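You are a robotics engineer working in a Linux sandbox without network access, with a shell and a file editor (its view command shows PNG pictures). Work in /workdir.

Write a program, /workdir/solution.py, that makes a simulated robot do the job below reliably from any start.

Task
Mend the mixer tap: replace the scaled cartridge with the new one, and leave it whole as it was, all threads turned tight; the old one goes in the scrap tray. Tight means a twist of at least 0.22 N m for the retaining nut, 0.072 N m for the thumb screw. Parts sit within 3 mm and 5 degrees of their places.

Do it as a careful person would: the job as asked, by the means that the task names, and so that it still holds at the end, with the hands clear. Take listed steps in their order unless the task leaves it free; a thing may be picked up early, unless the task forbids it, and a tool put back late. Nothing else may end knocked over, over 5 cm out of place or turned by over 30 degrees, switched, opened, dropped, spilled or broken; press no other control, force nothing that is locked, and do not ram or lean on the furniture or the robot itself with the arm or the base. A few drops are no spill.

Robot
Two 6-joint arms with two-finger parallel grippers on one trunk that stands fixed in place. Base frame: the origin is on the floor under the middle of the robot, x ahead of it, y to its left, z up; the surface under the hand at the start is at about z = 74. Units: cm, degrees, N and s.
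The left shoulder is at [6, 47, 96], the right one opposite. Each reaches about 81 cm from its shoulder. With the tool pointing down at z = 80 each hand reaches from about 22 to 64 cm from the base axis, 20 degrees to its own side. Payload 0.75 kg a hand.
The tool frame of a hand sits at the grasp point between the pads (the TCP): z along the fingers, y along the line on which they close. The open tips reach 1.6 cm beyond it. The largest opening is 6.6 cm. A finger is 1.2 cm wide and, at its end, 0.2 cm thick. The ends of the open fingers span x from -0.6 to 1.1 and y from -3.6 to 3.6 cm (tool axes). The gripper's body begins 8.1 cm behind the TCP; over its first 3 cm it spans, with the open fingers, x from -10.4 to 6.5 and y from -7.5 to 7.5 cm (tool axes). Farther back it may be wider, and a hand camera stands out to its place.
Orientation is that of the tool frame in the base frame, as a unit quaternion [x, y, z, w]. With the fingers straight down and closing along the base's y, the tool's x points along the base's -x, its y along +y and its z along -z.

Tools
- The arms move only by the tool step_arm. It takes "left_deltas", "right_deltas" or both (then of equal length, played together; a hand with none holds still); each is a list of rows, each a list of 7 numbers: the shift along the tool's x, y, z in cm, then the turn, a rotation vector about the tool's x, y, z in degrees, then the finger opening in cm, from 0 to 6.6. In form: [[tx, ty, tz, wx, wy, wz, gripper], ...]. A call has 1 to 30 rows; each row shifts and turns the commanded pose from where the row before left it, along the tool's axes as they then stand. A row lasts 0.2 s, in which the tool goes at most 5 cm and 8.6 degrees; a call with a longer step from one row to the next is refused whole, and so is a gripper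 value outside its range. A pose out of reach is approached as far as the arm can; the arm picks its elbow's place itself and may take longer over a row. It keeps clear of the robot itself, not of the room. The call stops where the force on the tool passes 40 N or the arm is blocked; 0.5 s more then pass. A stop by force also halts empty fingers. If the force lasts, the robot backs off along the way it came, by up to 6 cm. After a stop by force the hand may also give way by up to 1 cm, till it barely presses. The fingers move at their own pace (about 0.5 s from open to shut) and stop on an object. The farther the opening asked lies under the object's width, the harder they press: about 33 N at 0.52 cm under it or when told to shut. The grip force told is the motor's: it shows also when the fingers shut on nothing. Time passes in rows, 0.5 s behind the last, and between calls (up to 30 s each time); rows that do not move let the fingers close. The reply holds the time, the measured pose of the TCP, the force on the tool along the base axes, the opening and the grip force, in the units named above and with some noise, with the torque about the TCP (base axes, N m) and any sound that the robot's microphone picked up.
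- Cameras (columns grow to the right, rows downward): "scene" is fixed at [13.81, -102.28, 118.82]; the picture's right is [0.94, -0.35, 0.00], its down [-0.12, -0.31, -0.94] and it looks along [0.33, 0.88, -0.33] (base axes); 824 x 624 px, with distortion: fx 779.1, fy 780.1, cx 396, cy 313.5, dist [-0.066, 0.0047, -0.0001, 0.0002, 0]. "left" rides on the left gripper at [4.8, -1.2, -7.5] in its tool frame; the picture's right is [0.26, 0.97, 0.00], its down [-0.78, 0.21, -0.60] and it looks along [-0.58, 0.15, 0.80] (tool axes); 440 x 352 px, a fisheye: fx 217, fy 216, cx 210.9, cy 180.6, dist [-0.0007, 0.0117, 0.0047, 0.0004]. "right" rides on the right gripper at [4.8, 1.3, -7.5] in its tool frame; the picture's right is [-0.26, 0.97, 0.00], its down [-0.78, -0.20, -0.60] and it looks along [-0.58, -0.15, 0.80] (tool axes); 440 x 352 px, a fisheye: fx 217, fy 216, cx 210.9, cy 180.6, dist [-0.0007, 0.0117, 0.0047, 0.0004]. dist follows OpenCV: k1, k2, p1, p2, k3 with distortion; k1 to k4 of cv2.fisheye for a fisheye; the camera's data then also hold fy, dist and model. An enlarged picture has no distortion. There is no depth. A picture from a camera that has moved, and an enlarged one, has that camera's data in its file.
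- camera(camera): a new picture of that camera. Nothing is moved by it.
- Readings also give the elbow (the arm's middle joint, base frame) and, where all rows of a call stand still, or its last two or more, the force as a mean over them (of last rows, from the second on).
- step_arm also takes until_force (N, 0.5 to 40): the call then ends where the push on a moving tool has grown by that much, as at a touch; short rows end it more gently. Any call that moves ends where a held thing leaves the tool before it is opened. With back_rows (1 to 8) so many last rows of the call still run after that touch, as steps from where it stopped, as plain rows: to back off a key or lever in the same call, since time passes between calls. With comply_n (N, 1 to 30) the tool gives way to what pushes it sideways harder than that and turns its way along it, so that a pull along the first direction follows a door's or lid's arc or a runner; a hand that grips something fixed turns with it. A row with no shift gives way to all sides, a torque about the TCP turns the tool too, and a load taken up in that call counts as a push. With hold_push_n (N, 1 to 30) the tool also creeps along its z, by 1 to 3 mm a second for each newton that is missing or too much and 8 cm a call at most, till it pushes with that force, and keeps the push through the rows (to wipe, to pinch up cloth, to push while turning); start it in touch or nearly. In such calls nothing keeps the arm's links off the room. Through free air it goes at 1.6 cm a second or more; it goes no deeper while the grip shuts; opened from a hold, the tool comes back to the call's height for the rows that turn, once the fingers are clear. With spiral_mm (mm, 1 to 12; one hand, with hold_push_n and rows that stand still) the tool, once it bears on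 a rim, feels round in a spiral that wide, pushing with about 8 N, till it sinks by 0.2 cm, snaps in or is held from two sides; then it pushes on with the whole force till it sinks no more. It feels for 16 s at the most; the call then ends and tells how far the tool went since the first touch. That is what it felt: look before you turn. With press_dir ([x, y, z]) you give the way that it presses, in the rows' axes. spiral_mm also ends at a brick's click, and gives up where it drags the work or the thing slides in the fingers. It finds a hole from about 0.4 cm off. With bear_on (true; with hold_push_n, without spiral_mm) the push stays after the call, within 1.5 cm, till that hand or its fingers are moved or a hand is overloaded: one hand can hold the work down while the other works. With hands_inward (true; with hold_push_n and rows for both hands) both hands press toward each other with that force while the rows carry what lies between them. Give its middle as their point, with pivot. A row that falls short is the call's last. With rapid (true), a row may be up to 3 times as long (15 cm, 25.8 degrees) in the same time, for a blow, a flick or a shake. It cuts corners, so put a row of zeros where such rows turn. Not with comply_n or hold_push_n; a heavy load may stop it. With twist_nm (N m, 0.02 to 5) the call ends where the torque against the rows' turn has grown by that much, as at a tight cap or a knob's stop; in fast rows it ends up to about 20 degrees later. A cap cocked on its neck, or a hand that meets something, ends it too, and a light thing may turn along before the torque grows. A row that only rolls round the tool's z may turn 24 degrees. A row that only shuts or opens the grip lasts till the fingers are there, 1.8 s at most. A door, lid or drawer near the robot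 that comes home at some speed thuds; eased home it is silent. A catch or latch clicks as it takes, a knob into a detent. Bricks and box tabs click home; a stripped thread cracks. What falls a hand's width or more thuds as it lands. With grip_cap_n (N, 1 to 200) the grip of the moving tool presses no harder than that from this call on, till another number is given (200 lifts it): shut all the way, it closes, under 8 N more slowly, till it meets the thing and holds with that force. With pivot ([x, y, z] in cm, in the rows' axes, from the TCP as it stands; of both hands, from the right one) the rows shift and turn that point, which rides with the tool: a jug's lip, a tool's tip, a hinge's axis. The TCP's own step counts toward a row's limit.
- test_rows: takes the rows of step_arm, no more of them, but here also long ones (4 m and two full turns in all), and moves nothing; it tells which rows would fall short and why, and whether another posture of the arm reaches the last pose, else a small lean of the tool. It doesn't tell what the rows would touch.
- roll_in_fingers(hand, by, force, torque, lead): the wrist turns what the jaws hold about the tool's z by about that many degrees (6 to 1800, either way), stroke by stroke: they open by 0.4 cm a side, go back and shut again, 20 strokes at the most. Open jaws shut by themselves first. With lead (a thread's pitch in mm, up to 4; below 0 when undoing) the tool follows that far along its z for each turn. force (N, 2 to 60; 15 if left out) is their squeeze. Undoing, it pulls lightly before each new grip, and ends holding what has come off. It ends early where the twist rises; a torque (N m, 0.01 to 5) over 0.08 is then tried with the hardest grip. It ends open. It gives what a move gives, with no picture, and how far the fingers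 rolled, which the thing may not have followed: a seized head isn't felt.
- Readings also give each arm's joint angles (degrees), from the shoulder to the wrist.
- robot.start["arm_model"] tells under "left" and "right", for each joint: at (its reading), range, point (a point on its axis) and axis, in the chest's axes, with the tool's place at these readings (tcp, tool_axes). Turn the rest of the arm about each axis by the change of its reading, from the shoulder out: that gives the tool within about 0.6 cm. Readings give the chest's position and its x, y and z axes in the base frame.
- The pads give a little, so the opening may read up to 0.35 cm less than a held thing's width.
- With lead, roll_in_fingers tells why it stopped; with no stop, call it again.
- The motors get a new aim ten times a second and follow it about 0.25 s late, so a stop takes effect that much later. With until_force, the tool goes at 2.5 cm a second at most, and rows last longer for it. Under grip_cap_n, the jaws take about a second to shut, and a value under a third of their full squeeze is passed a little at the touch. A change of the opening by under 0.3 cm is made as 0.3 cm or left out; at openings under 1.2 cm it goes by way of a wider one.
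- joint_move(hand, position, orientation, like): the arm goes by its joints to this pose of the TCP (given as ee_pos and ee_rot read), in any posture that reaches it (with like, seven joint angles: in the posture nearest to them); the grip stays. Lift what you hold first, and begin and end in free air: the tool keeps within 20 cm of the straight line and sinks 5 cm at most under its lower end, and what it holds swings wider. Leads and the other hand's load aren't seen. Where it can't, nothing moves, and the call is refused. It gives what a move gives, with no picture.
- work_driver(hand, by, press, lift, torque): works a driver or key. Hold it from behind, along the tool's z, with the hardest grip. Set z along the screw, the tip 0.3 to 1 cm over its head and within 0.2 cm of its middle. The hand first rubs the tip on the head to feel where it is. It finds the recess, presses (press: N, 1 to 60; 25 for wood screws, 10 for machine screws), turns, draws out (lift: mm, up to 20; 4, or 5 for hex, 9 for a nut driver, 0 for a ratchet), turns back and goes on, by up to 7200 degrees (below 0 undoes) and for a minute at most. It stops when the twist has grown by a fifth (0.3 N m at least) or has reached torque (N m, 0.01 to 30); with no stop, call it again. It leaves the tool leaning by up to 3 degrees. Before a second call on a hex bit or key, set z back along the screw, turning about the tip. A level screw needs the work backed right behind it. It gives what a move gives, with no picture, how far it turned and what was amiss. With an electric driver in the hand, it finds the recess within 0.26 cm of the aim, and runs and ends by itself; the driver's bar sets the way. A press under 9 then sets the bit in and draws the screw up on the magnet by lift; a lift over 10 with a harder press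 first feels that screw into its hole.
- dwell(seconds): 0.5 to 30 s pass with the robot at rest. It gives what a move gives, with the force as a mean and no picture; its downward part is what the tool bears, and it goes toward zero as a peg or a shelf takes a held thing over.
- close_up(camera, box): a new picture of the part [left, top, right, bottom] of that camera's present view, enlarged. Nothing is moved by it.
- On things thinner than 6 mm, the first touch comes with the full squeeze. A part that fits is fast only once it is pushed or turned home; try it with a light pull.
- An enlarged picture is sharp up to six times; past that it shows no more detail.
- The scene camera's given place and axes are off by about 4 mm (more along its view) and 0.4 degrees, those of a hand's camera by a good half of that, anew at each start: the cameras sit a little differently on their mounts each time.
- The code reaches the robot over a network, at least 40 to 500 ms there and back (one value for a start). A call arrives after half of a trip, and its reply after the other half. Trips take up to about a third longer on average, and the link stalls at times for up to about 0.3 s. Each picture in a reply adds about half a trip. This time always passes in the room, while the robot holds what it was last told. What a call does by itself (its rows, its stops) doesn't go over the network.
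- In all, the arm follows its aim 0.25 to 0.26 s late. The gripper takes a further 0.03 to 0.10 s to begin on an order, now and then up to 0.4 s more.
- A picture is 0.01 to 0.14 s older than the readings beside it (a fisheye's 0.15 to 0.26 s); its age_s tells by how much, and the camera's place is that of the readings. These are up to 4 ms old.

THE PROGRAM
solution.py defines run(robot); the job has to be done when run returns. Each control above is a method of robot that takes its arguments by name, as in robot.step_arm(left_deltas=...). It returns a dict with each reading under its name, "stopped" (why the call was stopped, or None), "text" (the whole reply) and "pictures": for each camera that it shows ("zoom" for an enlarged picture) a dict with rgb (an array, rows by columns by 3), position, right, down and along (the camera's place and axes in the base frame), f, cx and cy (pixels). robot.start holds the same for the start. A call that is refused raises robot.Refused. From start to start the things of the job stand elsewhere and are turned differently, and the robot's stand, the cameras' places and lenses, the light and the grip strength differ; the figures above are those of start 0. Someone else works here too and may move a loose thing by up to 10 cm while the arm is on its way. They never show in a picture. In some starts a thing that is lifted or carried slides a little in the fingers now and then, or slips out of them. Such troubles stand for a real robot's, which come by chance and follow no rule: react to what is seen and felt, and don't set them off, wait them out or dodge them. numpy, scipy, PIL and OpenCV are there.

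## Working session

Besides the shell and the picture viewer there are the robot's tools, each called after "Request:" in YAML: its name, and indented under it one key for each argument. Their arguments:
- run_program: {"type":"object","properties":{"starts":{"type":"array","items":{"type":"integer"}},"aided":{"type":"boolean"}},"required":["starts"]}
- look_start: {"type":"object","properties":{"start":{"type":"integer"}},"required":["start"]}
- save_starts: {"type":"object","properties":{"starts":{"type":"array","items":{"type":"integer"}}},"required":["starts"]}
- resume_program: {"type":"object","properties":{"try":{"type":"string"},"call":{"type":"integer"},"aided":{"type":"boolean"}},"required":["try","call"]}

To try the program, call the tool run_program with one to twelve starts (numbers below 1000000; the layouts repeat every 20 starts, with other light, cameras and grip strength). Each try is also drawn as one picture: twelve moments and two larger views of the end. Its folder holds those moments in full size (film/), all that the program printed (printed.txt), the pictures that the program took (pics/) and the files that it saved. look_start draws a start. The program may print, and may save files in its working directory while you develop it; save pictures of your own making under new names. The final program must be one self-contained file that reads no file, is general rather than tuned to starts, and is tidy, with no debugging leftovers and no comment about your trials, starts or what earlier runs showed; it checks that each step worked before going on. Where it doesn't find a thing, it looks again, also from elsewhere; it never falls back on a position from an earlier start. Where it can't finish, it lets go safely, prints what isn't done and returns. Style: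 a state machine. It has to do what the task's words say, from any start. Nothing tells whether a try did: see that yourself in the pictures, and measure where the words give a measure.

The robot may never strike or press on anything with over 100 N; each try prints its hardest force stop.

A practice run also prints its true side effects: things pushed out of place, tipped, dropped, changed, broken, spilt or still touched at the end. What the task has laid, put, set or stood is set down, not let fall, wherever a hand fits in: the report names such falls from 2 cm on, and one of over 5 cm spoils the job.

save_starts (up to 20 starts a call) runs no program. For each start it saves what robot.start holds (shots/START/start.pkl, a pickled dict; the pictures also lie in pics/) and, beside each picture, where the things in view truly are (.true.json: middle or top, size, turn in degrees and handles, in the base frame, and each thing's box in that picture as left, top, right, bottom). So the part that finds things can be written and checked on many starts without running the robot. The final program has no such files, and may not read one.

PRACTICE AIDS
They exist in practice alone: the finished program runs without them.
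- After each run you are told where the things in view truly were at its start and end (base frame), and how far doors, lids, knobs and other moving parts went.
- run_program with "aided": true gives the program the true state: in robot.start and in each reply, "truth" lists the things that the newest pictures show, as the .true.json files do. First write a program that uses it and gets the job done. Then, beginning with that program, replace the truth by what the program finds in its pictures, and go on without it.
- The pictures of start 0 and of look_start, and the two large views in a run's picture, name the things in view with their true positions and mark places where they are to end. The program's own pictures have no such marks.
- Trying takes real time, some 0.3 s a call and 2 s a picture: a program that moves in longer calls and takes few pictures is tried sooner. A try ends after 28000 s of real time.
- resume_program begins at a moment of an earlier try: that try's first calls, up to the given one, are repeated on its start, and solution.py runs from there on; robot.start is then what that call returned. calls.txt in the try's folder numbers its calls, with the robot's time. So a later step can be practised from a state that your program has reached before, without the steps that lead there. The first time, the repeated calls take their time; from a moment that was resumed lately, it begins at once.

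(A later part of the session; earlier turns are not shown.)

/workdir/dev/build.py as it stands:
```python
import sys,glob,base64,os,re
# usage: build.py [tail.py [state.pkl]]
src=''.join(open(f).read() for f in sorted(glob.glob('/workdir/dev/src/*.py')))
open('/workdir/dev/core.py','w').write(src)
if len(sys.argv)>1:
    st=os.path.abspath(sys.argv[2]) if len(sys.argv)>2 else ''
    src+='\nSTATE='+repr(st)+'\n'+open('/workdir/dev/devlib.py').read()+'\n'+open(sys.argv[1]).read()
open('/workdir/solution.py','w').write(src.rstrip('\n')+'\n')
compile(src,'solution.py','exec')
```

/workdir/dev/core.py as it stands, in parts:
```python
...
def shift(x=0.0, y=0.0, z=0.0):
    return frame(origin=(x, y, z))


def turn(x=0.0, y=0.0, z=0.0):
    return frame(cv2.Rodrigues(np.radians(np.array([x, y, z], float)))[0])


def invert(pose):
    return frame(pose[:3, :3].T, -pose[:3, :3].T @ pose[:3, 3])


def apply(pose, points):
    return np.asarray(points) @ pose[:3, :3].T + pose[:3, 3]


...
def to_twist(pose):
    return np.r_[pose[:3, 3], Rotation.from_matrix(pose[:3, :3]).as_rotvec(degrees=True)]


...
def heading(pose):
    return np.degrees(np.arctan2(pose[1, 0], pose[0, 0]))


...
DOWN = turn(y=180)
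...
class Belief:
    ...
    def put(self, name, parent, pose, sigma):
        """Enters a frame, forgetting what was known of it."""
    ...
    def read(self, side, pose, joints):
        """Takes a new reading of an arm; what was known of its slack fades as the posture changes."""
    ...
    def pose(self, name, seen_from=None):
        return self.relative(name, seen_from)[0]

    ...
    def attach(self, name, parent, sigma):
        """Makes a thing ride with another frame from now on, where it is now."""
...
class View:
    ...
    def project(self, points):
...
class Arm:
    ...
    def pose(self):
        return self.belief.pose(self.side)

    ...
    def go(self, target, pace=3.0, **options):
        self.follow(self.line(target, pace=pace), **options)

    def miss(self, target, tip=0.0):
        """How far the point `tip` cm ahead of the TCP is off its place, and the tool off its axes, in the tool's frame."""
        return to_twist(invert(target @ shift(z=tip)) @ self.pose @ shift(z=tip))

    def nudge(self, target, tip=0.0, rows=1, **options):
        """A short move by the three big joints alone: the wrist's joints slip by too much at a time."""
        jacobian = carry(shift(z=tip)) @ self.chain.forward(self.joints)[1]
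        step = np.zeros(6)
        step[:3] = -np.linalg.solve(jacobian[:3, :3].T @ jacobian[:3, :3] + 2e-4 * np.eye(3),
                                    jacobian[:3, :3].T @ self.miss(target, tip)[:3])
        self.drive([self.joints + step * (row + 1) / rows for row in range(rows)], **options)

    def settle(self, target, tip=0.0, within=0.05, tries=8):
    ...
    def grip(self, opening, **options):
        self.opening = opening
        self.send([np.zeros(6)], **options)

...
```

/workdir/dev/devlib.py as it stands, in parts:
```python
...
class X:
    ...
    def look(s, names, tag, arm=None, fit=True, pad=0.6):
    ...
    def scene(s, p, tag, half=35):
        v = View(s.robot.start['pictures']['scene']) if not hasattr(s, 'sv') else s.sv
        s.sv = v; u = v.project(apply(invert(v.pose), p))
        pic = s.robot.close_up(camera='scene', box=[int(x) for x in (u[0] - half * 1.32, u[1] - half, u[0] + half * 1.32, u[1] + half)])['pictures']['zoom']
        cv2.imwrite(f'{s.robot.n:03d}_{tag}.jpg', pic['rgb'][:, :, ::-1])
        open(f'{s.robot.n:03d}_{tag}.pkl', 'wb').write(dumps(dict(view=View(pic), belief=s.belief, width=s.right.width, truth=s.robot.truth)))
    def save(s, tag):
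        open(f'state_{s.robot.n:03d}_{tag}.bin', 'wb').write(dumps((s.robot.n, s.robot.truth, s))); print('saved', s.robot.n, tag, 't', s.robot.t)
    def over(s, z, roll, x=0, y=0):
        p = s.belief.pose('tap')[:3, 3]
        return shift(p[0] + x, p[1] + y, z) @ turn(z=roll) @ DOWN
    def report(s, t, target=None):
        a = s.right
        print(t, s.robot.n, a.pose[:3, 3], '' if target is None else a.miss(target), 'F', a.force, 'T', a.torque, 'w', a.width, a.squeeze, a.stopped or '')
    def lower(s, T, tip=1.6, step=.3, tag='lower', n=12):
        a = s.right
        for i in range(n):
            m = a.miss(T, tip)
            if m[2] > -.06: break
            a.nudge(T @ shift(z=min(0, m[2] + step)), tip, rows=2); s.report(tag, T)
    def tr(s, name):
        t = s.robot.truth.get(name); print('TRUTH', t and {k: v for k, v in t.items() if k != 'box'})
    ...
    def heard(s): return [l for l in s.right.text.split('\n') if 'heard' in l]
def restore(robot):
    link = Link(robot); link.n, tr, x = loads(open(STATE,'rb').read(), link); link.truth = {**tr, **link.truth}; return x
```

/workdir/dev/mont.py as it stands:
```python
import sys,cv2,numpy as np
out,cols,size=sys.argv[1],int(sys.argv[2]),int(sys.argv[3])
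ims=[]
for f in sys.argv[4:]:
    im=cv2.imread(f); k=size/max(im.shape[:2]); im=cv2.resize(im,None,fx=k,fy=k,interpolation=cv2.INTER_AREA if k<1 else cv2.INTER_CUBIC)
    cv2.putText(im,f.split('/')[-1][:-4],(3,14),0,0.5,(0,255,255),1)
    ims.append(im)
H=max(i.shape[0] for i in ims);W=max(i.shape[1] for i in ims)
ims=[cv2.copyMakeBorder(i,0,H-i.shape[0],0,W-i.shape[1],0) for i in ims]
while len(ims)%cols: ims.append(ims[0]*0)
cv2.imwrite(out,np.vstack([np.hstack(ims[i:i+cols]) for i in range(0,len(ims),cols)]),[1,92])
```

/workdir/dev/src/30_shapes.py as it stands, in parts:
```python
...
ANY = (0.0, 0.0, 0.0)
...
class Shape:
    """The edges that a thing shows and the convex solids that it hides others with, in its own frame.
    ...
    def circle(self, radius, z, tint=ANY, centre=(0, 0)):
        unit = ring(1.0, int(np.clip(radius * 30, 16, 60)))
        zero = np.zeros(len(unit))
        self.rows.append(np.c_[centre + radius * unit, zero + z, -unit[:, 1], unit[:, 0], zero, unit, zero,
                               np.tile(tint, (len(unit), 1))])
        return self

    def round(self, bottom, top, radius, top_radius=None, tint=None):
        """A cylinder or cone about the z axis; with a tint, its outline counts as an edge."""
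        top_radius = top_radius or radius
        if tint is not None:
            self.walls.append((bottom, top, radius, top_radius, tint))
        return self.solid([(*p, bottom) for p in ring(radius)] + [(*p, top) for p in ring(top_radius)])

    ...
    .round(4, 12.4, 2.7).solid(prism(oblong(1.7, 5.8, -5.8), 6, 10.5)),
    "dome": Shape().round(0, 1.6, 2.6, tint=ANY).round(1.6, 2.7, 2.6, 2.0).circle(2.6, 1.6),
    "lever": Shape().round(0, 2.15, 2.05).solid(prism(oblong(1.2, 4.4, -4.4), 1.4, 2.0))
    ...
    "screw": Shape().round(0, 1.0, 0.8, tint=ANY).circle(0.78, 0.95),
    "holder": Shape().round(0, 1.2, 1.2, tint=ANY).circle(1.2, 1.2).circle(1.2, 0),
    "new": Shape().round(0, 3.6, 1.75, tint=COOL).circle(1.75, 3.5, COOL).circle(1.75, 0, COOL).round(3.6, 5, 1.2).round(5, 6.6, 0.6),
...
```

```bash
cd /workdir && cut -c1-200 runs/009_start0/printed.txt
```

```text
{}
grip cmd 0.0 q6 68.1 Tz 0.03  F [2.6 3.9 8.6] p [ 40.15 -12.64  93.22] w 1.39 33.0 [] 
roll cmd 70.1 q6 69.5 Tz 0.07  F [-2.7 -1.6  4.4] p [ 40.14 -12.65  93.22] w 1.39 33.1 [] 
roll cmd 72.1 q6 71.7 Tz 0.07  F [-2.6 -2.4  2. ] p [ 40.14 -12.65  93.22] w 1.39 32.7 [] 
roll cmd 74.1 q6 73.8 Tz 0.1  F [1.8 1.5 7.7] p [ 40.14 -12.65  93.22] w 1.39 32.9 [] 
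roll cmd 76.1 q6 75.6 Tz 0.06  F [1.5 0.6 7.1] p [ 40.14 -12.65  93.22] w 1.39 33.2 [] 
roll cmd 74.1 q6 74.9 Tz -0.09  F [-2.1 -1.2  5.1] p [ 40.15 -12.64  93.22] w 1.39 32.7 [] 
roll cmd 72.1 q6 73.0 Tz -0.08  F [-2.1 -1.4  5.3] p [ 40.15 -12.64  93.22] w 1.39 32.8 [] 
roll cmd 70.1 q6 71.0 Tz -0.1  F [ 0.8 -0.7  6. ] p [ 40.15 -12.65  93.22] w 1.39 32.6 [] 
roll cmd 68.1 q6 68.8 Tz -0.07  F [-1.7 -0.6  6.2] p [ 40.15 -12.64  93.22] w 1.39 32.9 [] 
roll cmd 66.1 q6 67.0 Tz -0.1  F [3.9 3.9 8.8] p [ 40.14 -12.65  93.21] w 1.39 33.2 [] 
roll cmd 64.1 q6 64.8 Tz -0.03  F [4.1 4.9 9. ] p [ 40.14 -12.65  93.21] w 1.39 32.7 [] 
roll cmd 62.1 q6 63.0 Tz 0.0  F [0.  0.7 6.6] p [ 40.15 -12.65  93.23] w 1.39 32.8 [] 
roll cmd 60.1 q6 61.0 Tz -0.08  F [4.2 3.8 8.8] p [ 40.14 -12.65  93.22] w 1.39 32.7 [] 
roll cmd 58.1 q6 59.1 Tz -0.09  F [1.2 0.6 5.6] p [ 40.15 -12.65  93.23] w 1.39 33.0 [] 
roll cmd 56.1 q6 56.8 Tz -0.07  F [1.4 0.9 5.9] p [ 40.15 -12.65  93.23] w 1.39 33.2 [] 
roll cmd 54.1 q6 54.9 Tz -0.04  F [0.  0.1 5.8] p [ 40.15 -12.65  93.23] w 1.39 33.2 [] 
roll cmd 52.1 q6 52.7 Tz -0.01  F [3.7 3.7 8.9] p [ 40.14 -12.65  93.22] w 1.39 32.8 [] 
roll cmd 50.1 q6 50.8 Tz -0.05  F [0.  1.2 6.6] p [ 40.15 -12.65  93.23] w 1.39 32.8 [] 
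roll cmd 48.1 q6 48.7 Tz -0.02  F [1.1 0.2 4.7] p [ 40.13 -12.65  93.23] w 1.39 33.2 [] 
roll cmd 43.1 q6 43.9 Tz -0.02  F [1.6 2.4 7.8] p [ 40.14 -12.65  93.23] w 1.39 33.2 [] 
roll cmd 38.1 q6 38.7 Tz -0.01  F [0.7 0.4 7.2] p [ 40.14 -12.65  93.23] w 1.39 32.5 [] 
roll cmd 33.1 q6 33.7 Tz -0.06  F [0.8 0.1 6.8] p [ 40.14 -12.65  93.23] w 1.39 33.3 [] 
roll cmd 28.1 q6 28.7 Tz -0.03  F [1.2 1.1 6.8] p [ 40.14 -12.65  93.23] w 1.39 33.0 [] 
roll cmd 33.1 q6 33.0 Tz 0.01  F [-1.4 -1.   2.8] p [ 40.14 -12.65  93.23] w 1.39 32.9 [] 
roll cmd 38.1 q6 37.8 Tz 0.03  F [-0.1 -2.7  2.9] p [ 40.13 -12.65  93.23] w 1.39 33.3 [] 
roll cmd 43.1 q6 43.1 Tz 0.0  F [-3.3 -4.4  2.5] p [ 40.14 -12.65  93.24] w 1.39 33.4 [] 
roll cmd 48.1 q6 47.8 Tz 0.0  F [3.  2.7 8.6] p [ 40.14 -12.65  93.22] w 1.39 32.9 [] 
roll cmd 50.1 q6 49.9 Tz 0.01  F [3.  1.  7.8] p [ 40.14 -12.65  93.22] w 1.39 32.6 [] 
roll cmd 52.1 q6 51.8 Tz -0.01  F [-1.4 -2.2  4.3] p [ 40.13 -12.65  93.23] w 1.39 33.1 [] 
roll cmd 54.1 q6 53.7 Tz 0.04  F [0.4 0.4 6.1] p [ 40.14 -12.65  93.22] w 1.39 33.2 [] 
roll cmd 56.1 q6 56.1 Tz 0.07  F [1.7 1.8 7.3] p [ 40.14 -12.65  93.22] w 1.39 33.5 [] 
roll cmd 58.1 q6 57.8 Tz 0.03  F [3.1 1.7 7.7] p [ 40.14 -12.65  93.22] w 1.39 33.1 [] 
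roll cmd 60.1 q6 59.6 Tz 0.07  F [1.7 0.9 5.2] p [ 40.13 -12.65  93.23] w 1.39 33.0 [] 
roll cmd 62.1 q6 62.0 Tz 0.07  F [1.5 1.5 6.4] p [ 40.13 -12.65  93.22] w 1.39 33.2 [] 
roll cmd 64.1 q6 63.4 Tz 0.06  F [-1.  -1.8  5.9] p [ 40.14 -12.65  93.23] w 1.39 33.0 [] 
roll cmd 66.1 q6 65.7 Tz 0.06  F [-4.6 -4.9  1.6] p [ 40.13 -12.65  93.24] w 1.39 32.6 [] 
roll cmd 68.1 q6 67.8 Tz 0.05  F [0.4 0.9 7.7] p [ 40.13 -12.65  93.23] w 1.39 32.5 [] 
roll cmd 70.1 q6 69.8 Tz 0.07  F [2.1 1.3 8. ] p [ 40.13 -12.65  93.22] w 1.39 32.6 [] 
roll cmd 72.1 q6 71.5 Tz 0.05  F [0.  0.4 7.2] p [ 40.13 -12.65  93.23] w 1.39 33.1 [] 
TRUTH {'name': 'thumb screw', 'centre': [40.1, -12.6, 91.5], 'size': [1.6, 1.6, 1.9], 'yaw': -149.0, 'tilt': 0, 'foot_top_z': [90.5, 92.4]}
back cmd 0.0 q6 164.7 Tz 0.02  F [1.1 0.1 2.4] p [ 40.12 -12.66  93.01] w 2.59 0.1 [] 
grip cmd 0.0 q6 165.2 Tz 0.02  F [1.4 1.6 4.1] p [ 40.11 -12.65  93.  ] w 1.42 32.9 [] 
turned cmd 0.0 q6 -164.5 Tz 0.01  F [-3.8 -2.1  4.1] p [ 40.09 -12.66  93.06] w 1.42 33.2 [] 
pull cmd 0.0 q6 -164.6 Tz 0.0  F [ 3.8  5.9 -4.8] p [ 40.07 -12.65  93.03] w 1.42 33.2 [] 
TRUTH {'name': 'thumb screw', 'centre': [40.1, -12.6, 91.5], 'size': [1.6, 1.6, 1.9], 'yaw': -179.0, 'tilt': 0, 'foot_top_z': [90.6, 92.5]}
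back cmd 0.0 q6 164.5 Tz -0.01  F [4.3 3.8 2.2] p [ 39.92 -12.54  92.99] w 2.62 0.1 [] 
grip cmd 0.0 q6 164.7 Tz 0.02  F [2.7 1.8 0. ] p [ 40.11 -12.65  93.04] w 1.42 32.7 [] 
turned cmd 0.0 q6 -164.7 Tz -0.01  F [0.8 1.4 2.6] p [ 40.09 -12.65  93.08] w 1.42 33.2 [] 
pull cmd 0.0 q6 -165.1 Tz 0.0  F [ 6.1  6.3 -4.9] p [ 40.08 -12.64  93.05] w 1.42 33.2 [] 
TRUTH {'name': 'thumb screw', 'centre': [40.1, -12.6, 91.6], 'size': [1.6, 1.6, 1.9], 'yaw': 150.0, 'tilt': 0, 'foot_top_z': [90.7, 92.6]}
back cmd 0.0 q6 164.3 Tz 0.06  F [-0.1 -0.1 -0.7] p [ 40.04 -12.69  93.08] w 2.62 0.0 [] 
grip cmd 0.0 q6 164.5 Tz 0.06  F [-1.1 -1.1  0. ] p [ 40.07 -12.71  93.1 ] w 1.42 33.0 [] 
turned cmd 0.0 q6 -164.7 Tz -0.02  F [2.8 2.  3.4] p [ 40.04 -12.68  93.15] w 1.42 32.9 [] 
pull cmd 0.0 q6 -165.2 Tz 0.0  F [ 8.8  9.  -4.4] p [ 40.01 -12.67  93.13] w 1.42 32.9 [] 
TRUTH {'name': 'thumb screw', 'centre': [40.0, -12.6, 91.7], 'size': [1.6, 1.6, 1.9], 'yaw': 119.0, 'tilt': 0, 'foot_top_z': [90.7, 92.6]}
back cmd 0.0 q6 164.7 Tz 0.0  F [-2.  -0.9 -1. ] p [ 40.01 -12.64  93.21] w 2.62 0.0 [] 
grip cmd 0.0 q6 164.9 Tz 0.02  F [4.5 4.8 3.2] p [ 40.06 -12.72  93.19] w 1.42 33.0 [] 
turned cmd 0.0 q6 -164.4 Tz 0.01  F [-2.  -1.7 -0.1] p [ 40.01 -12.7   93.26] w 1.42 33.3 [] 
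pull cmd 0.0 q6 -164.8 Tz -0.02  F [ 6.4  6.8 -1.8] p [ 40.   -12.7   93.23] w 1.42 33.1 [] 
TRUTH {'name': 'thumb screw', 'centre': [40.0, -12.6, 91.8], 'size': [1.6, 1.6, 1.9], 'yaw': 87.0, 'tilt': 0, 'foot_top_z': [90.8, 92.7]}
back cmd 0.0 q6 164.5 Tz 0.03  F [4.  4.3 1.5] p [ 39.99 -12.62  93.31] w 2.62 0.0 [] 
grip cmd 0.0 q6 164.8 Tz 0.02  F [3.7 2.9 0.2] p [ 40.06 -12.67  93.3 ] w 1.42 32.7 [] 
turned cmd 0.0 q6 -164.6 Tz -0.02  F [2.3 2.8 0. ] p [ 40.03 -12.63  93.34] w 1.42 32.8 [] 
pull cmd 0.0 q6 -165.0 Tz 0.01  F [ 3.9  3.7 -2.7] p [ 40.06 -12.64  93.65] w 1.42 33.3 [] 
TRUTH {'name': 'thumb screw', 'centre': [40.0, -12.6, 92.1], 'size': [1.6, 1.6, 1.9], 'yaw': 55.0, 'tilt': 1, 'foot_top_z': [91.2, 93.1]}
pull2 cmd 0.0 q6 -165.0 Tz -0.02  F [ 3.2  2.3 -3.3] p [ 40.02 -12.66  93.99] w 1.42 33.2 [] 
TRUTH {'name': 'thumb screw', 'centre': [40.0, -12.6, 92.5], 'size': [1.6, 1.6, 1.9], 'yaw': 55.0, 'tilt': 1, 'foot_top_z': [91.5, 93.4]}
saved 184 undone t 238.7
```

```bash
cd /workdir && python3 - <<'E'
s=open('dev/devlib.py').read()
s=s.replace("def restore(robot):","""    def touch(s, T, tip=1.6, step=.15, tag='touch', n=14, rise=5):
        a = s.right; f0 = None
        for i in range(n):
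            m = a.miss(T, tip); z = a.pose[2, 3]
            a.nudge(T @ shift(z=m[2] + step), tip, rows=2); s.report(tag, T)
            if i == 1: f0 = a.force[2]
            if f0 is not None and a.force[2] > f0 + rise and z - a.pose[2, 3] < .06: break
    def hold(s, name):
        b = s.belief; b.attach(name, 'right', [.03, .1, .05, .5, 1, .5])
        M = b.pose(name, 'right'); print('in hand', to_twist(M @ DOWN)[:3], M[:3, 2])
        c = apply(M, [0, 0, 0]); b.local[name] = shift(y=-c[1]) @ M
    def put_pose(s, name, place, roll):
        M = s.belief.pose(name, 'right'); R = turn(z=roll) @ DOWN
        return shift(*(place - R[:3, :3] @ M[:3, 3])) @ R
def restore(robot):""")
open('dev/devlib.py','w').write(s)
E
cat > dev/e6.py <<'E'
def run(robot):
    x = restore(robot); a = x.right; b = x.belief; top = b.pose('tap')[:3, 3] + [0, 0, 16.5]
    b.put('screw', 'right', shift(z=1.48) @ DOWN, [.08, .03, .1, 1, 1, 1])
    a.go(shift(z=2.5) @ a.pose, pace=.6); x.scene(top + [0, 0, 2], 'screw_out', 45); x.look(['screw'], 'held', pad=.8)
    a.go(x.over(97, -20), rest=1); x.look(['tap', 'lever'], 'lever')
    p = b.pose('holder')[:3, 3]
    T = x.put_pose('screw', p + [0, 0, 1.2], -30)
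    a.go(shift(z=20) @ T); a.go(shift(z=3) @ T, rest=1); x.look(['holder', 'screw'], 'overholder')
    T = x.put_pose('screw', b.pose('holder')[:3, 3] + [0, 0, 1.2], -30)
    a.go(shift(z=1.4) @ T, pace=.6); a.settle(shift(z=1.4) @ T, 2.5); x.scene(p + [0, 0, 1.5], 'overholder', 40)
    x.lower(T @ shift(z=-.2), 2.5); x.scene(p + [0, 0, 1.5], 'inholder', 40)
    a.grip(2.6); x.report('open', T); b.put('screw', 'holder', shift(z=1.2), [.05, .05, .02, 2, 2, 1])
    a.go(shift(z=3) @ T, pace=1, rest=1); x.look(['holder', 'screw'], 'inholder'); x.tr('thumb screw')
    a.go(shift(z=21) @ T); a.opening = 5.6
    yaw = heading(b.pose('tap')) + 90
    T = x.over(95, yaw); a.go(shift(z=2) @ T); a.go(T, rest=1); x.look(['tap', 'lever'], 'lever'); x.look(['lever'], 'lever')
    T = x.over(91.3, yaw); a.go(T, pace=.6); a.settle(T); x.report('at lever', T); x.save('at_lever')
    a.grip(0); x.report('grip', T); print(x.heard()); x.hold('lever'); x.scene(top, 'levergrip', 45)
    for i in range(6):
        a.nudge(T @ shift(z=a.miss(T)[2] - .4), rows=2); x.report('pull', T); print(x.heard(), end='')
    a.go(shift(z=4.5) @ T, pace=1, rest=1); x.scene(top + [0, 0, 1.5], 'leveroff', 50); x.look(['lever'], 'leverheld', pad=1); x.tr('mixer lever')
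    p = apply(x.tray, [2, -7, 0]); T = x.put_pose('lever', p, -90)
    a.go(shift(z=19) @ T); a.go(shift(z=1) @ T); a.settle(shift(z=1) @ T); x.touch(T); x.scene(p + [0, 2, 1], 'leverdown', 80)
    x.save('lever_down')
    a.grip(5.6); x.report('open', T); b.attach('lever', None, [.03] * 3 + [.3] * 3); x.scene(p + [0, 2, 1], 'leveropen', 80)
    a.go(shift(z=5) @ T, pace=1, rest=1); x.look(['lever'], 'leverplaced', pad=1); x.tr('mixer lever')
    a.go(shift(z=19) @ T); a.opening = 6.6
    T = x.over(94, -20); a.go(shift(z=2) @ T); a.go(T, rest=1); x.look(['tap', 'dome'], 'dome'); x.look(['dome'], 'dome', pad=1.2); x.scene(top - [0, 0, 2], 'dome', 45)
    T = x.over(93, -110); a.go(T, rest=1); x.look(['tap', 'dome'], 'dome'); x.look(['dome'], 'dome', pad=1.2)
    x.save('over_dome')
E
python3 dev/build.py dev/e6.py runs/009_start0/state_184_undone.bin
```

```text
(no output)
```

Request:
resume_program:
  try: "009_start0"
  call: 184
  aided: true

```text
start 0: the program crashed; ended at 322 s after 60 calls; force stops 0; side effects: mx lever is still touched; picture: runs/010_start0/film.png
truly, at the start (base frame, cm): mixer body middle [39.0, -11.0, 80.7], turned -146.0 degrees; new cartridge middle [55.6, -55.8, 77.7], turned -88.0 degrees; mixer lever middle [38.2, -9.8, 90.7], turned -146.0 degrees; dome shroud middle [40.1, -12.6, 87.8], turned -146.0 degrees; screw cover middle [40.1, -12.6, 92.2], turned -146.0 degrees; scrap top [42.9, 16.4, 74.4], turned -79.0 degrees; scrap tray middle [42.9, 16.4, 75.5], turned -79.0 degrees; brown parts tray middle [47.2, -48.1, 74.8], turned -88.0 degrees
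truly, at the end (base frame, cm): mixer body middle [39.0, -11.0, 80.7], turned -146.0 degrees; new cartridge middle [55.6, -55.7, 77.7], turned -88.0 degrees; mixer lever middle [40.3, -47.0, 75.8], turned 179.0 degrees; retaining nut middle [40.0, -12.6, 87.3], turned -146.0 degrees; dome shroud middle [40.0, -12.6, 87.8], turned -146.0 degrees; thumb screw middle [55.3, -39.2, 75.6], turned 172.0 degrees; screw cover middle [46.8, -40.0, 75.1], turned -154.0 degrees; scaled cartridge middle [40.0, -12.6, 87.7], turned -146.0 degrees; brown parts tray middle [47.2, -48.1, 74.8], turned -88.0 degrees; scrap tray middle [42.9, 16.4, 75.5], turned -79.0 degrees
0.06  0.07 -2.03 -2.2   0.8   0.07] F [ 5.7  4.8 -2.9] T [-0.08  0.13 -0.01] w 4.01 32.7 
[]  fit lever n 32 share 0.50 surprise 0.7 [-0.01  0.    0.03 -0.09 -0.21 -0.2 ]
TRUTH {'name': 'mixer lever', 'centre': [38.2, -9.9, 95.3], 'size': [4.1, 10.8, 2.9], 'yaw': -147.0, 'tilt': 2, 'foot_top_z': [93.7, 97.0]}
touch 236 [ 40.37 -50.37  77.56] [-0.    0.09 -1.05  0.07 -0.11  0.11] F [-4.7 -0.5  0.1] T [-0.05 -0.13 -0.03] w 4.01 33.3 
touch 237 [ 40.46 -50.38  77.43] [-0.02  0.18 -0.93 -0.1  -0.12  0.11] F [ 0.4 -0.2  0.9] T [-0.03  0.15 -0.01] w 4.01 32.5 
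touch 238 [ 40.23 -50.31  77.2 ] [ 0.06 -0.05 -0.69  0.39 -0.1  -0.05] F [ 0.4 -1.2  0.9] T [-0.01  0.08 -0.01] w 4.01 33.2 
touch 239 [ 40.1  -50.3   76.97] [ 0.06 -0.18 -0.47  1.04 -0.08 -0.05] F [-5.2  0.4  1.1] T [-0.05 -0.05 -0.01] w 4.01 33.3 
touch 240 [ 40.23 -50.33  76.75] [ 0.04 -0.05 -0.25  1.04 -0.08 -0.05] F [-5.   1.4  1.3] T [ 0.01  0.01 -0.07] w 4.01 33.8 
touch 241 [ 40.3  -50.46  76.68] [-0.1   0.02 -0.17  1.2  -0.09 -0.05] F [-5.9  1.1  2.8] T [ 0.03  0.04 -0.04] w 4.01 32.6 
touch 242 [ 40.34 -50.47  76.67] [-0.11  0.06 -0.17  1.12 -0.16 -0.05] F [-4.8  0.   5.6] T [0.05 0.11 0.  ] w 4.01 33.3 
touch 243 [ 40.49 -50.44  76.67] [-0.07  0.21 -0.17  1.12 -0.16 -0.05] F [-7.1 -1.3 10.5] T [ 0.21 -0.15  0.01] w 4.01 32.8 
Traceback (most recent call last):
  File "solution.py", line 728, in run
    a.go(shift(z=19) @ T); a.go(shift(z=1) @ T); a.settle(shift(z=1) @ T); x.touch(T); x.scene(p + [0, 2, 1], 'leverdown', 80)
                                                                                       ~~~~~~~^^^^^^^^^^^^^^^^^^^^^^^^^^^^^^^^
  File "solution.py", line 667, in scene
    pic = s.robot.close_up(camera='scene', box=[int(x) for x in (u[0] - half * 1.32, u[1] - half, u[0] + half * 1.32, u[1] + half)])['pictures']['zoom']
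          ~~~~~~~~~~~~~~~~^^^^^^^^^^^^^^^^^^^^^^^^^^^^^^^^^^^^^^^^^^^^^^^^^^^^^^^^^^^^^^^^^^^^^^^^^^^^^^^^^^^^^^^^^^^^^^^^^^^^^^^^^^
  File "solution.py", line 612, in f
    r = getattr(s.robot, name)(**k); s.note(r)
Refused: 628 is not a number from 0 to 624
```

```bash
cd /workdir/runs/010_start0 && head -50 printed.txt | cut -c1-200; python3 ../../dev/mont.py /tmp/a.jpg 5 400 [0-9]*_*.jpg
```

```text
  fit screw n 15 share 0.47 surprise 1.6 [-0.03 -0.05 -0.04  0.52  0.23  0.  ]
  fit tap n 144 share 0.99 surprise 1.1 [-0.    0.03  0.04  0.02 -0.04 -0.03]
  fit lever n 32 share 0.50 surprise 0.4 [-0.    0.01  0.   -0.02 -0.    0.  ]
  fit holder n 62 share 0.97 surprise 1.8 [-0.03 -0.06  0.03  0.02 -0.02 -0.03]
  fit screw n 15 share 0.60 surprise 2.2 [-0.13 -0.02 -0.11  0.69 -0.46  0.  ]
lower 198 [ 55.78 -39.35  78.6 ] [-0.09 -0.   -1.15  0.23 -0.18  0.19] F [-5.3 -0.5  3.1] T [-0.03  0.12  0.01] w 1.42 33.3 
lower 199 [ 55.71 -39.34  78.28] [-0.02 -0.03 -0.83  0.37 -0.1   0.19] F [-3.8  0.1  1.6] T [-0.09  0.05  0.05] w 1.42 33.5 
lower 200 [ 55.7  -39.36  77.97] [-0.02 -0.04 -0.52  0.29  0.03  0.2 ] F [-3.2 -0.2  3.2] T [-0.09  0.17  0.01] w 1.42 32.7 
lower 201 [ 55.65 -39.26  77.5 ] [ 0.07  0.02 -0.05  0.72  0.41  0.23] F [-8.5 -2.4  0.9] T [ 0.07 -0.11 -0.03] w 1.42 32.5 
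open 203 [ 55.66 -39.25  77.49] [ 0.07  0.03 -0.24  0.72  0.41  0.23] F [-2.   0.1  2.2] T [-0.03  0.18  0.  ] w 2.62 0.1 
  fit holder n 53 share 0.83 surprise 1.4 [-0.02  0.   -0.04  0.01 -0.04  0.01]
  fit screw n 35 share 0.74 surprise 1.5 [-0.06 -0.05 -0.01  0.01  1.18  0.  ]
TRUTH {'name': 'thumb screw', 'centre': [55.3, -39.2, 75.6], 'size': [1.6, 1.6, 1.9], 'yaw': 172.0, 'tilt': 0, 'foot_top_z': [74.7, 76.6]}
  fit tap n 140 share 1.00 surprise 1.5 [ 0.02  0.03  0.04  0.01 -0.03 -0.06]
  fit lever n 32 share 0.59 surprise 0.2 [ 0.    0.    0.   -0.02 -0.    0.01]
  fit lever n 32 share 0.41 surprise 0.6 [ 0.01 -0.01  0.    0.01  0.01  0.02]
at lever 215 [ 40.12 -12.53  91.33] [ 0.04  0.06 -0.03 -0.11  0.38 -0.06] F [4.3 3.8 0.8] T [-0.05  0.    0.03] w 5.62 0.0 
saved 215 at_lever t 286.4
grip 216 [ 40.12 -12.6   91.31] [-0.02  0.03 -0.01 -0.06  0.48  0.1 ] F [6. 7. 1.] T [-0.13  0.07  0.05] w 4.01 32.8 
[]
in hand [ 0.02 -0.03  2.11] [ 0.01  0.   -1.  ]
pull 218 [ 40.08 -12.64  91.3 ] [-0.03 -0.03 -0.   -0.    0.33 -0.01] F [ 8.7  7.7 -1.7] T [ 0.1   0.   -0.02] w 4.01 33.0 
[]pull 219 [ 40.08 -12.63  91.55] [-0.03 -0.03 -0.25 -0.21  0.43  0.09] F [ 3.5  4.4 -4.7] T [ 0.02 -0.1   0.01] w 4.01 33.0 
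[]pull 220 [ 40.08 -12.57  92.07] [ 0.03  0.01 -0.77 -0.82  0.49  0.09] F [ 2.9  1.9 -4.8] T [ 0.08 -0.1  -0.03] w 4.01 33.3 
[]pull 221 [ 40.05 -12.63  92.23] [-0.   -0.05 -0.93 -0.82  0.49  0.08] F [ 3.3  2.7 -5.4] T [ 0.12 -0.08 -0.03] w 4.01 33.3 
[]pull 222 [ 40.08 -12.59  92.74] [ 0.01 -0.   -1.44 -1.49  0.69  0.08] F [ 1.6  2.7 -4.8] T [ 0.09 -0.1   0.03] w 4.01 33.5 
[]pull 223 [ 40.11 -12.51  93.33] [ 0.06  0.07 -2.03 -2.2   0.8   0.07] F [ 5.7  4.8 -2.9] T [-0.08  0.13 -0.01] w 4.01 32.7 
[]  fit lever n 32 share 0.50 surprise 0.7 [-0.01  0.    0.03 -0.09 -0.21 -0.2 ]
TRUTH {'name': 'mixer lever', 'centre': [38.2, -9.9, 95.3], 'size': [4.1, 10.8, 2.9], 'yaw': -147.0, 'tilt': 2, 'foot_top_z': [93.7, 97.0]}
touch 236 [ 40.37 -50.37  77.56] [-0.    0.09 -1.05  0.07 -0.11  0.11] F [-4.7 -0.5  0.1] T [-0.05 -0.13 -0.03] w 4.01 33.3 
touch 237 [ 40.46 -50.38  77.43] [-0.02  0.18 -0.93 -0.1  -0.12  0.11] F [ 0.4 -0.2  0.9] T [-0.03  0.15 -0.01] w 4.01 32.5 
touch 238 [ 40.23 -50.31  77.2 ] [ 0.06 -0.05 -0.69  0.39 -0.1  -0.05] F [ 0.4 -1.2  0.9] T [-0.01  0.08 -0.01] w 4.01 33.2 
touch 239 [ 40.1  -50.3   76.97] [ 0.06 -0.18 -0.47  1.04 -0.08 -0.05] F [-5.2  0.4  1.1] T [-0.05 -0.05 -0.01] w 4.01 33.3 
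touch 240 [ 40.23 -50.33  76.75] [ 0.04 -0.05 -0.25  1.04 -0.08 -0.05] F [-5.   1.4  1.3] T [ 0.01  0.01 -0.07] w 4.01 33.8 
touch 241 [ 40.3  -50.46  76.68] [-0.1   0.02 -0.17  1.2  -0.09 -0.05] F [-5.9  1.1  2.8] T [ 0.03  0.04 -0.04] w 4.01 32.6 
touch 242 [ 40.34 -50.47  76.67] [-0.11  0.06 -0.17  1.12 -0.16 -0.05] F [-4.8  0.   5.6] T [0.05 0.11 0.  ] w 4.01 33.3 
touch 243 [ 40.49 -50.44  76.67] [-0.07  0.21 -0.17  1.12 -0.16 -0.05] F [-7.1 -1.3 10.5] T [ 0.21 -0.15  0.01] w 4.01 32.8 
Traceback (most recent call last):
  File "solution.py", line 728, in run
    a.go(shift(z=19) @ T); a.go(shift(z=1) @ T); a.settle(shift(z=1) @ T); x.touch(T); x.scene(p + [0, 2, 1], 'leverdown', 80)
                                                                                       ~~~~~~~^^^^^^^^^^^^^^^^^^^^^^^^^^^^^^^^
  File "solution.py", line 667, in scene
    pic = s.robot.close_up(camera='scene', box=[int(x) for x in (u[0] - half * 1.32, u[1] - half, u[0] + half * 1.32, u[1] + half)])['pictures']['zoom']
          ~~~~~~~~~~~~~~~~^^^^^^^^^^^^^^^^^^^^^^^^^^^^^^^^^^^^^^^^^^^^^^^^^^^^^^^^^^^^^^^^^^^^^^^^^^^^^^^^^^^^^^^^^^^^^^^^^^^^^^^^^^
  File "solution.py", line 612, in f
    r = getattr(s.robot, name)(**k); s.note(r)
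```

View /tmp/a.jpg

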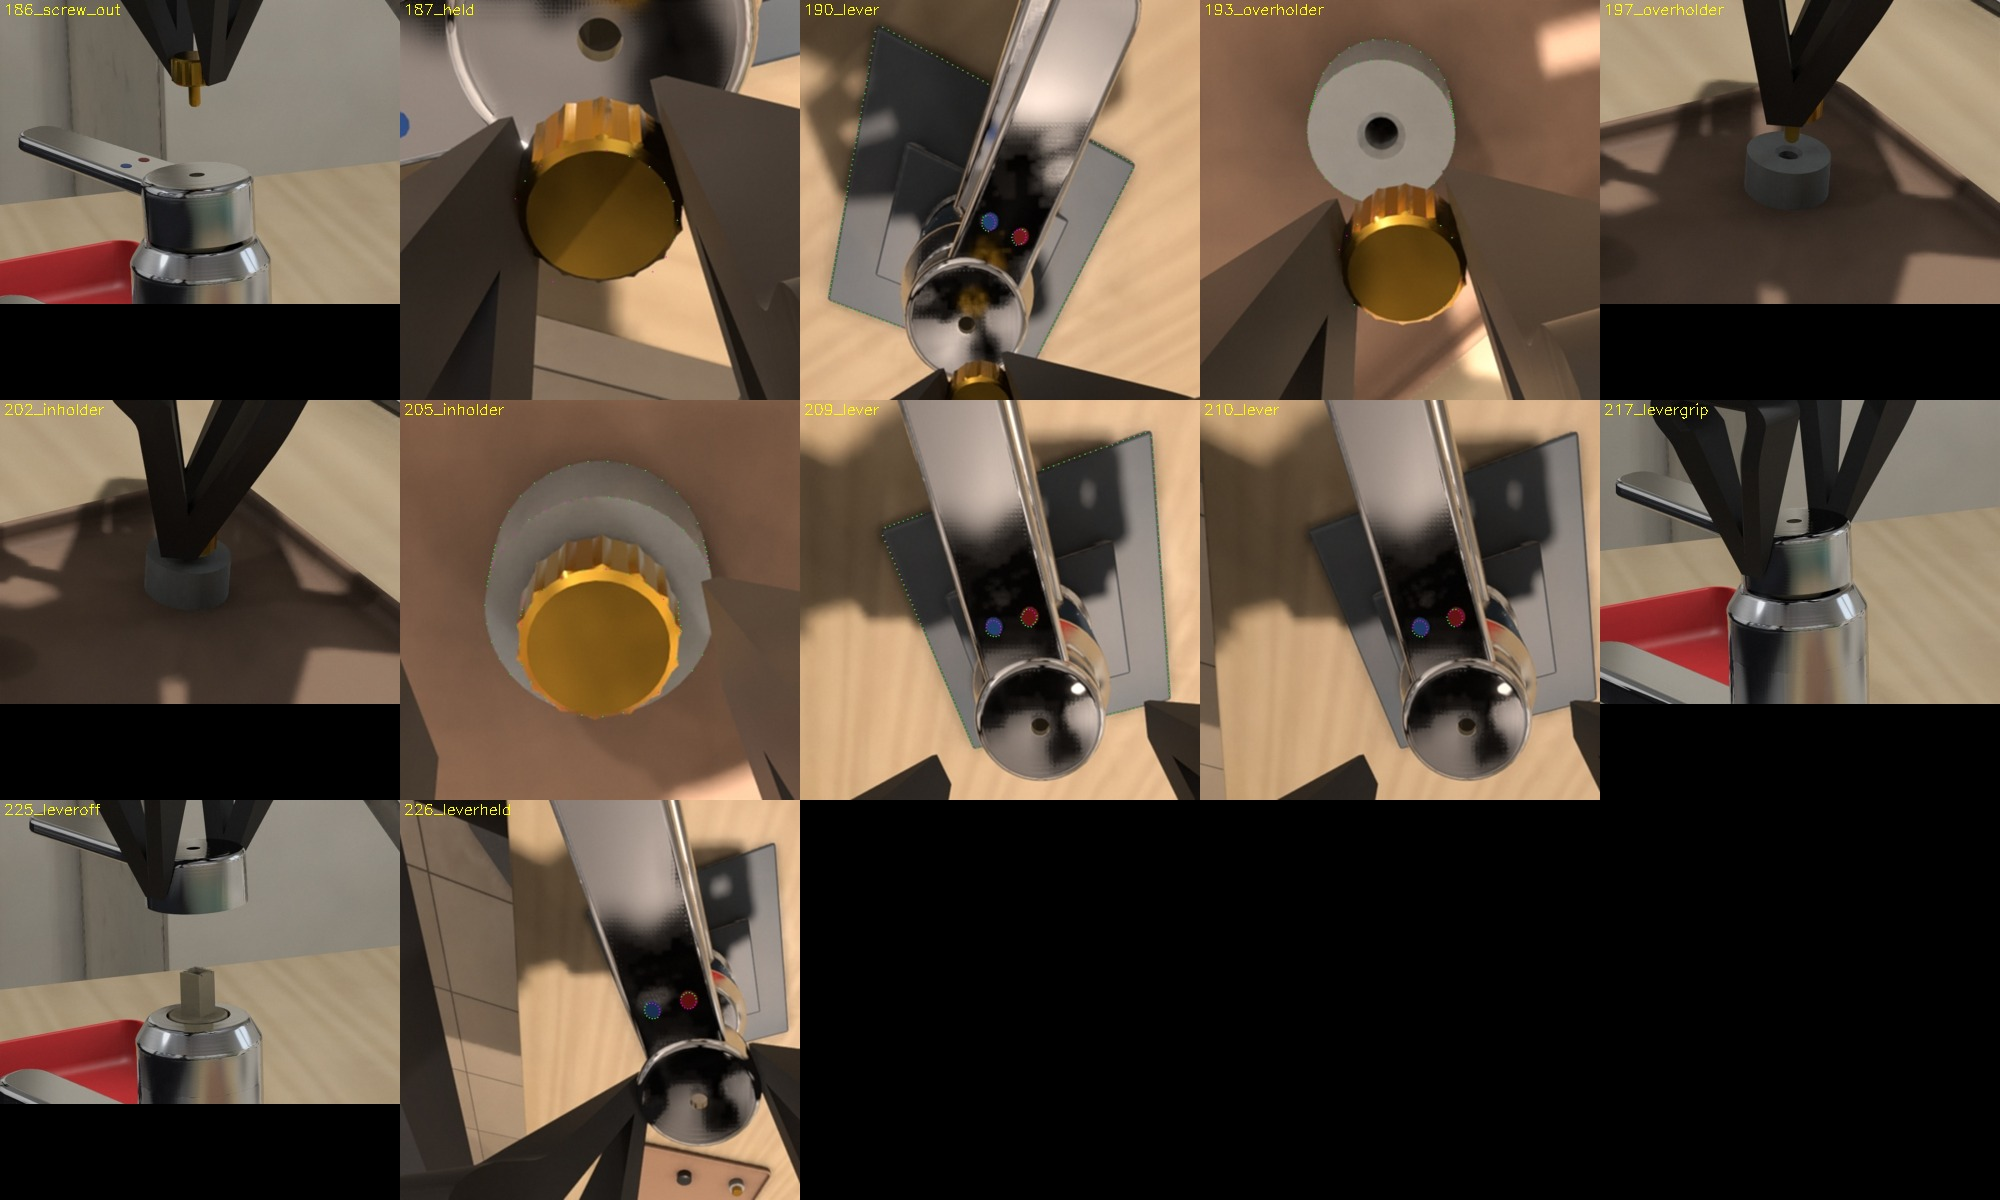

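```bash
cd /workdir && python3 - <<'E'
s=open('dev/devlib.py').read()
s=s.replace("s.sv = v; u = v.project(apply(invert(v.pose), p))","s.sv = v; u = np.clip(v.project(apply(invert(v.pose), p)), [half * 1.32, half], v.size - [half * 1.32, half])")
open('dev/devlib.py','w').write(s)
s=open('dev/src/30_shapes.py').read()
s=s.replace('''    "holder":''','''    "nut": Shape().round(0, 1.6, 2.3, tint=ANY).circle(2.25, 1.6),
    "old": Shape().round(0, 3.6, 1.75, tint=ANY).circle(1.75, 3.5).round(3.6, 5, 1.2).round(5, 6.6, 0.6).circle(1.2, 4.9),
    "holder":''').replace('.circle(2.6, 1.6),','.circle(2.6, 1.6).circle(1.3, 2.7),')
open('dev/src/30_shapes.py','w').write(s)
E
cat > dev/e7.py <<'E'
def run(robot):
    x = restore(robot); a = x.right; b = x.belief; top = b.pose('tap')[:3, 3] + [0, 0, 16.5]
    yaw = heading(b.pose('tap')) + 90; T = x.over(91.3, yaw)
    a.grip(0); x.hold('lever')
    a.go(shift(z=4.5) @ T, pace=.5, rest=1); x.look(['lever'], 'leverheld', pad=1); x.tr('mixer lever')
    p = apply(x.tray, [4, -7, 0]); T = x.put_pose('lever', p, -90)
    a.go(shift(z=19) @ T); a.go(shift(z=1) @ T); a.settle(shift(z=.5) @ T); x.touch(T, rise=3)
    a.grip(5.6); x.report('open', T); b.attach('lever', None, [.03] * 3 + [.3] * 3); x.scene(p + [0, 2, 1], 'leveropen', 80)
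    a.go(shift(z=5) @ T, pace=1, rest=1); x.look(['lever'], 'leverplaced', pad=1); x.tr('mixer lever')
    a.go(shift(z=19) @ T); a.opening = 6.6
    T = x.over(94, -20); a.go(shift(z=2) @ T); a.go(T, rest=1); x.look(['tap', 'dome'], 'dome'); x.look(['dome'], 'dome', pad=1.2); x.scene(top - [0, 0, 2], 'dome', 45)
    T = x.over(92, -110); a.go(T, rest=1); x.look(['tap', 'dome'], 'dome'); x.look(['dome'], 'dome', pad=1.2)
    for n in ('retaining nut', 'scaled cartridge', 'dome shroud'): x.tr(n)
    T = x.over(88.3, -110); a.go(T, pace=.6); a.settle(T); x.report('at dome', T); x.save('at_dome')
    a.grip(0); x.report('grip', T); print(x.heard()); x.hold('dome'); x.scene(top - [0, 0, 2], 'domegrip', 45)
    for z in (.5, 1.2, 2.5, 6): a.go(shift(z=z) @ T, pace=.4); x.report('pull', T); print(x.heard(), end='')
    x.scene(top, 'domeoff', 55); x.look(['dome'], 'domeheld', pad=1); x.tr('dome shroud')
    p = apply(x.tray, [0, 2, 0]); T = x.put_pose('dome', p, -90)
    a.go(shift(z=19) @ T); a.go(shift(z=1) @ T); a.settle(shift(z=.5) @ T); x.touch(T, rise=3)
    a.grip(6.6); x.report('open', T); b.attach('dome', None, [.03] * 3 + [.3] * 3)
    a.go(shift(z=5) @ T, pace=1, rest=1); x.look(['dome'], 'domeplaced', pad=1); x.tr('dome shroud'); x.scene(p + [0, 0, 1], 'domeplaced', 55)
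    a.go(shift(z=19) @ T); b.put('nut', 'tap', shift(z=12.5), [.02, .02, .2, .2, .2, 1])
    T = x.over(93, -20); a.go(shift(z=2) @ T); a.go(T, rest=1); x.look(['tap', 'nut'], 'nut'); x.look(['nut'], 'nut', pad=1.2); x.scene(top - [0, 0, 2], 'nut', 45)
    x.tr('retaining nut')
    T = x.over(88.4, -20); a.opening = 6; a.go(T, pace=.6); a.settle(T); x.report('at nut', T); x.save('at_nut')
E
python3 dev/build.py dev/e7.py runs/010_start0/state_215_at_lever.bin
```

```text
(no output)
```

Request:
resume_program:
  try: "010_start0"
  call: 215
  aided: true

```text
start 0: the program ran to its end; ended at 376 s after 63 calls; force stops 0; side effects: none; picture: runs/011_start0/film.png
truly, at the start (base frame, cm): mixer body middle [39.0, -11.0, 80.7], turned -146.0 degrees; new cartridge middle [55.6, -55.8, 77.7], turned -88.0 degrees; mixer lever middle [38.2, -9.8, 90.7], turned -146.0 degrees; dome shroud middle [40.1, -12.6, 87.8], turned -146.0 degrees; screw cover middle [40.1, -12.6, 92.2], turned -146.0 degrees; scrap top [42.9, 16.4, 74.4], turned -79.0 degrees; scrap tray middle [42.9, 16.4, 75.5], turned -79.0 degrees; brown parts tray middle [47.2, -48.1, 74.8], turned -88.0 degrees
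truly, at the end (base frame, cm): mixer body middle [39.0, -11.0, 80.7], turned -146.0 degrees; new cartridge middle [55.6, -55.7, 77.7], turned -88.0 degrees; mixer lever middle [40.2, -49.0, 75.9], turned 179.0 degrees; retaining nut middle [40.0, -12.6, 87.3], turned -146.0 degrees; dome shroud middle [49.1, -47.9, 75.7], turned -126.0 degrees; thumb screw middle [55.3, -39.2, 75.6], turned 172.0 degrees; screw cover middle [46.8, -40.0, 75.1], turned -154.0 degrees; scaled cartridge middle [40.0, -12.6, 87.7], turned -146.0 degrees; scrap top [42.9, 16.4, 74.4], turned -79.0 degrees; scrap tray middle [42.9, 16.4, 75.5], turned -79.0 degrees; tap leaflet middle [75.6, -15.7, 87.3], turned -83.0 degrees; brown parts tray middle [47.2, -48.1, 74.8], turned -88.0 degrees
0, 3.5, 6.6], 'yaw': -146.0, 'tilt': 0, 'foot_top_z': [84.4, 91.0]}
TRUTH {'name': 'dome shroud', 'centre': [40.0, -12.6, 87.8], 'size': [5.2, 5.2, 2.7], 'yaw': -146.0, 'tilt': 0, 'foot_top_z': [86.4, 89.1]}
at dome 241 [ 40.06 -12.57  88.16] [ 0.02 -0.03  0.14 -0.14 -0.06  0.  ] F [ 7.7  7.8 -1.8] T [-0.03  0.17 -0.01] w 6.6 0.0 
saved 241 at_dome t 325.8
grip 242 [ 40.08 -12.6   88.18] [-0.   -0.    0.12 -0.21  0.03  0.01] F [ 8.5  8.5 -0.1] T [-0.05  0.49  0.02] w 5.16 32.4 
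[]
in hand [0.02 0.02 1.75] [ 0.  0. -1.]
pull 244 [ 39.99 -12.62  88.64] [-0.06 -0.08 -0.34  0.23 -0.36  0.15] F [ 0.6  0.1 -5.4] T [ 0.08 -0.15  0.02] w 5.16 32.9 
['heard: pop']pull 245 [ 40.03 -12.57  89.61] [ 0.01 -0.06 -1.31  0.13  0.3  -0.53] F [ 2.7  2.7 -3.8] T [-0.01 -0.12  0.03] w 5.16 32.5 
[]pull 246 [ 40.19 -12.69  90.74] [-0.06  0.13 -2.44 -0.41 -0.42  0.33] F [ 0.5 -0.4 -3.4] T [ 0.12 -0.03  0.03] w 5.16 33.0 
[]pull 247 [ 39.99 -12.62  94.06] [-0.05 -0.09 -5.76 -0.02  0.01 -0.01] F [ 1.6  1.2 -3.7] T [ 0.05 -0.13  0.  ] w 5.16 33.2 
[]  fit dome n 99 share 0.81 surprise 1.9 [ 0.04  0.06 -0.03  0.63 -0.98  0.  ]
TRUTH {'name': 'dome shroud', 'centre': [39.9, -12.7, 93.7], 'size': [5.2, 5.2, 2.7], 'yaw': -147.0, 'tilt': 0, 'foot_top_z': [92.3, 95.0]}
touch 257 [ 49.14 -48.03  76.62] [-0.04 -0.02 -0.44  0.46 -0.07  0.1 ] F [-4.  -0.7  2.6] T [-0.06  0.14  0.06] w 5.16 33.1 
touch 258 [ 49.21 -47.87  76.42] [ 0.12  0.04 -0.24  0.87 -0.13 -0.23] F [-7.1 -0.3  2.6] T [ 0.06 -0.16 -0.04] w 5.16 33.1 
touch 259 [ 49.24 -47.87  76.42] [ 0.11  0.07 -0.24  0.79 -0.06 -0.39] F [-7.3  0.3  6. ] T [-0.07 -0.14  0.  ] w 5.16 33.0 
open 260 [ 49.21 -47.9   76.18] [ 0.08  0.04 -0.01  1.11 -0.05 -0.06] F [-6.7  0.1  1. ] T [ 0.   -0.17  0.01] w 6.58 0.0 
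  fit dome n 119 share 0.61 surprise 3.5 [ 0.01 -0.01  0.16 -0.02  0.09 -0.  ]
TRUTH {'name': 'dome shroud', 'centre': [49.1, -47.9, 75.7], 'size': [5.2, 5.2, 2.7], 'yaw': -126.0, 'tilt': 0, 'foot_top_z': [74.4, 77.1]}
  fit tap n 161 share 0.99 surprise 2.1 [ 0.02  0.03  0.07  0.01 -0.05 -0.04]
  fit nut n 80 share 0.93 surprise 4.6 [ 0.07 -0.11  0.33  0.34  0.18  0.  ]
  fit nut n 80 share 0.85 surprise 2.6 [ 0.01 -0.04  0.04  0.23  0.07  0.  ]
TRUTH {'name': 'retaining nut', 'centre': [40.0, -12.6, 87.3], 'size': [4.6, 4.6, 1.6], 'yaw': -146.0, 'tilt': 0, 'foot_top_z': [86.5, 88.1]}
at nut 278 [ 40.19 -12.53  88.52] [-0.07  0.1  -0.12 -0.22 -0.32  0.24] F [ 3.7  4.4 -3.4] T [-0.04 -0.01 -0.02] w 5.98 0.0 
saved 278 at_nut t 375.9
```

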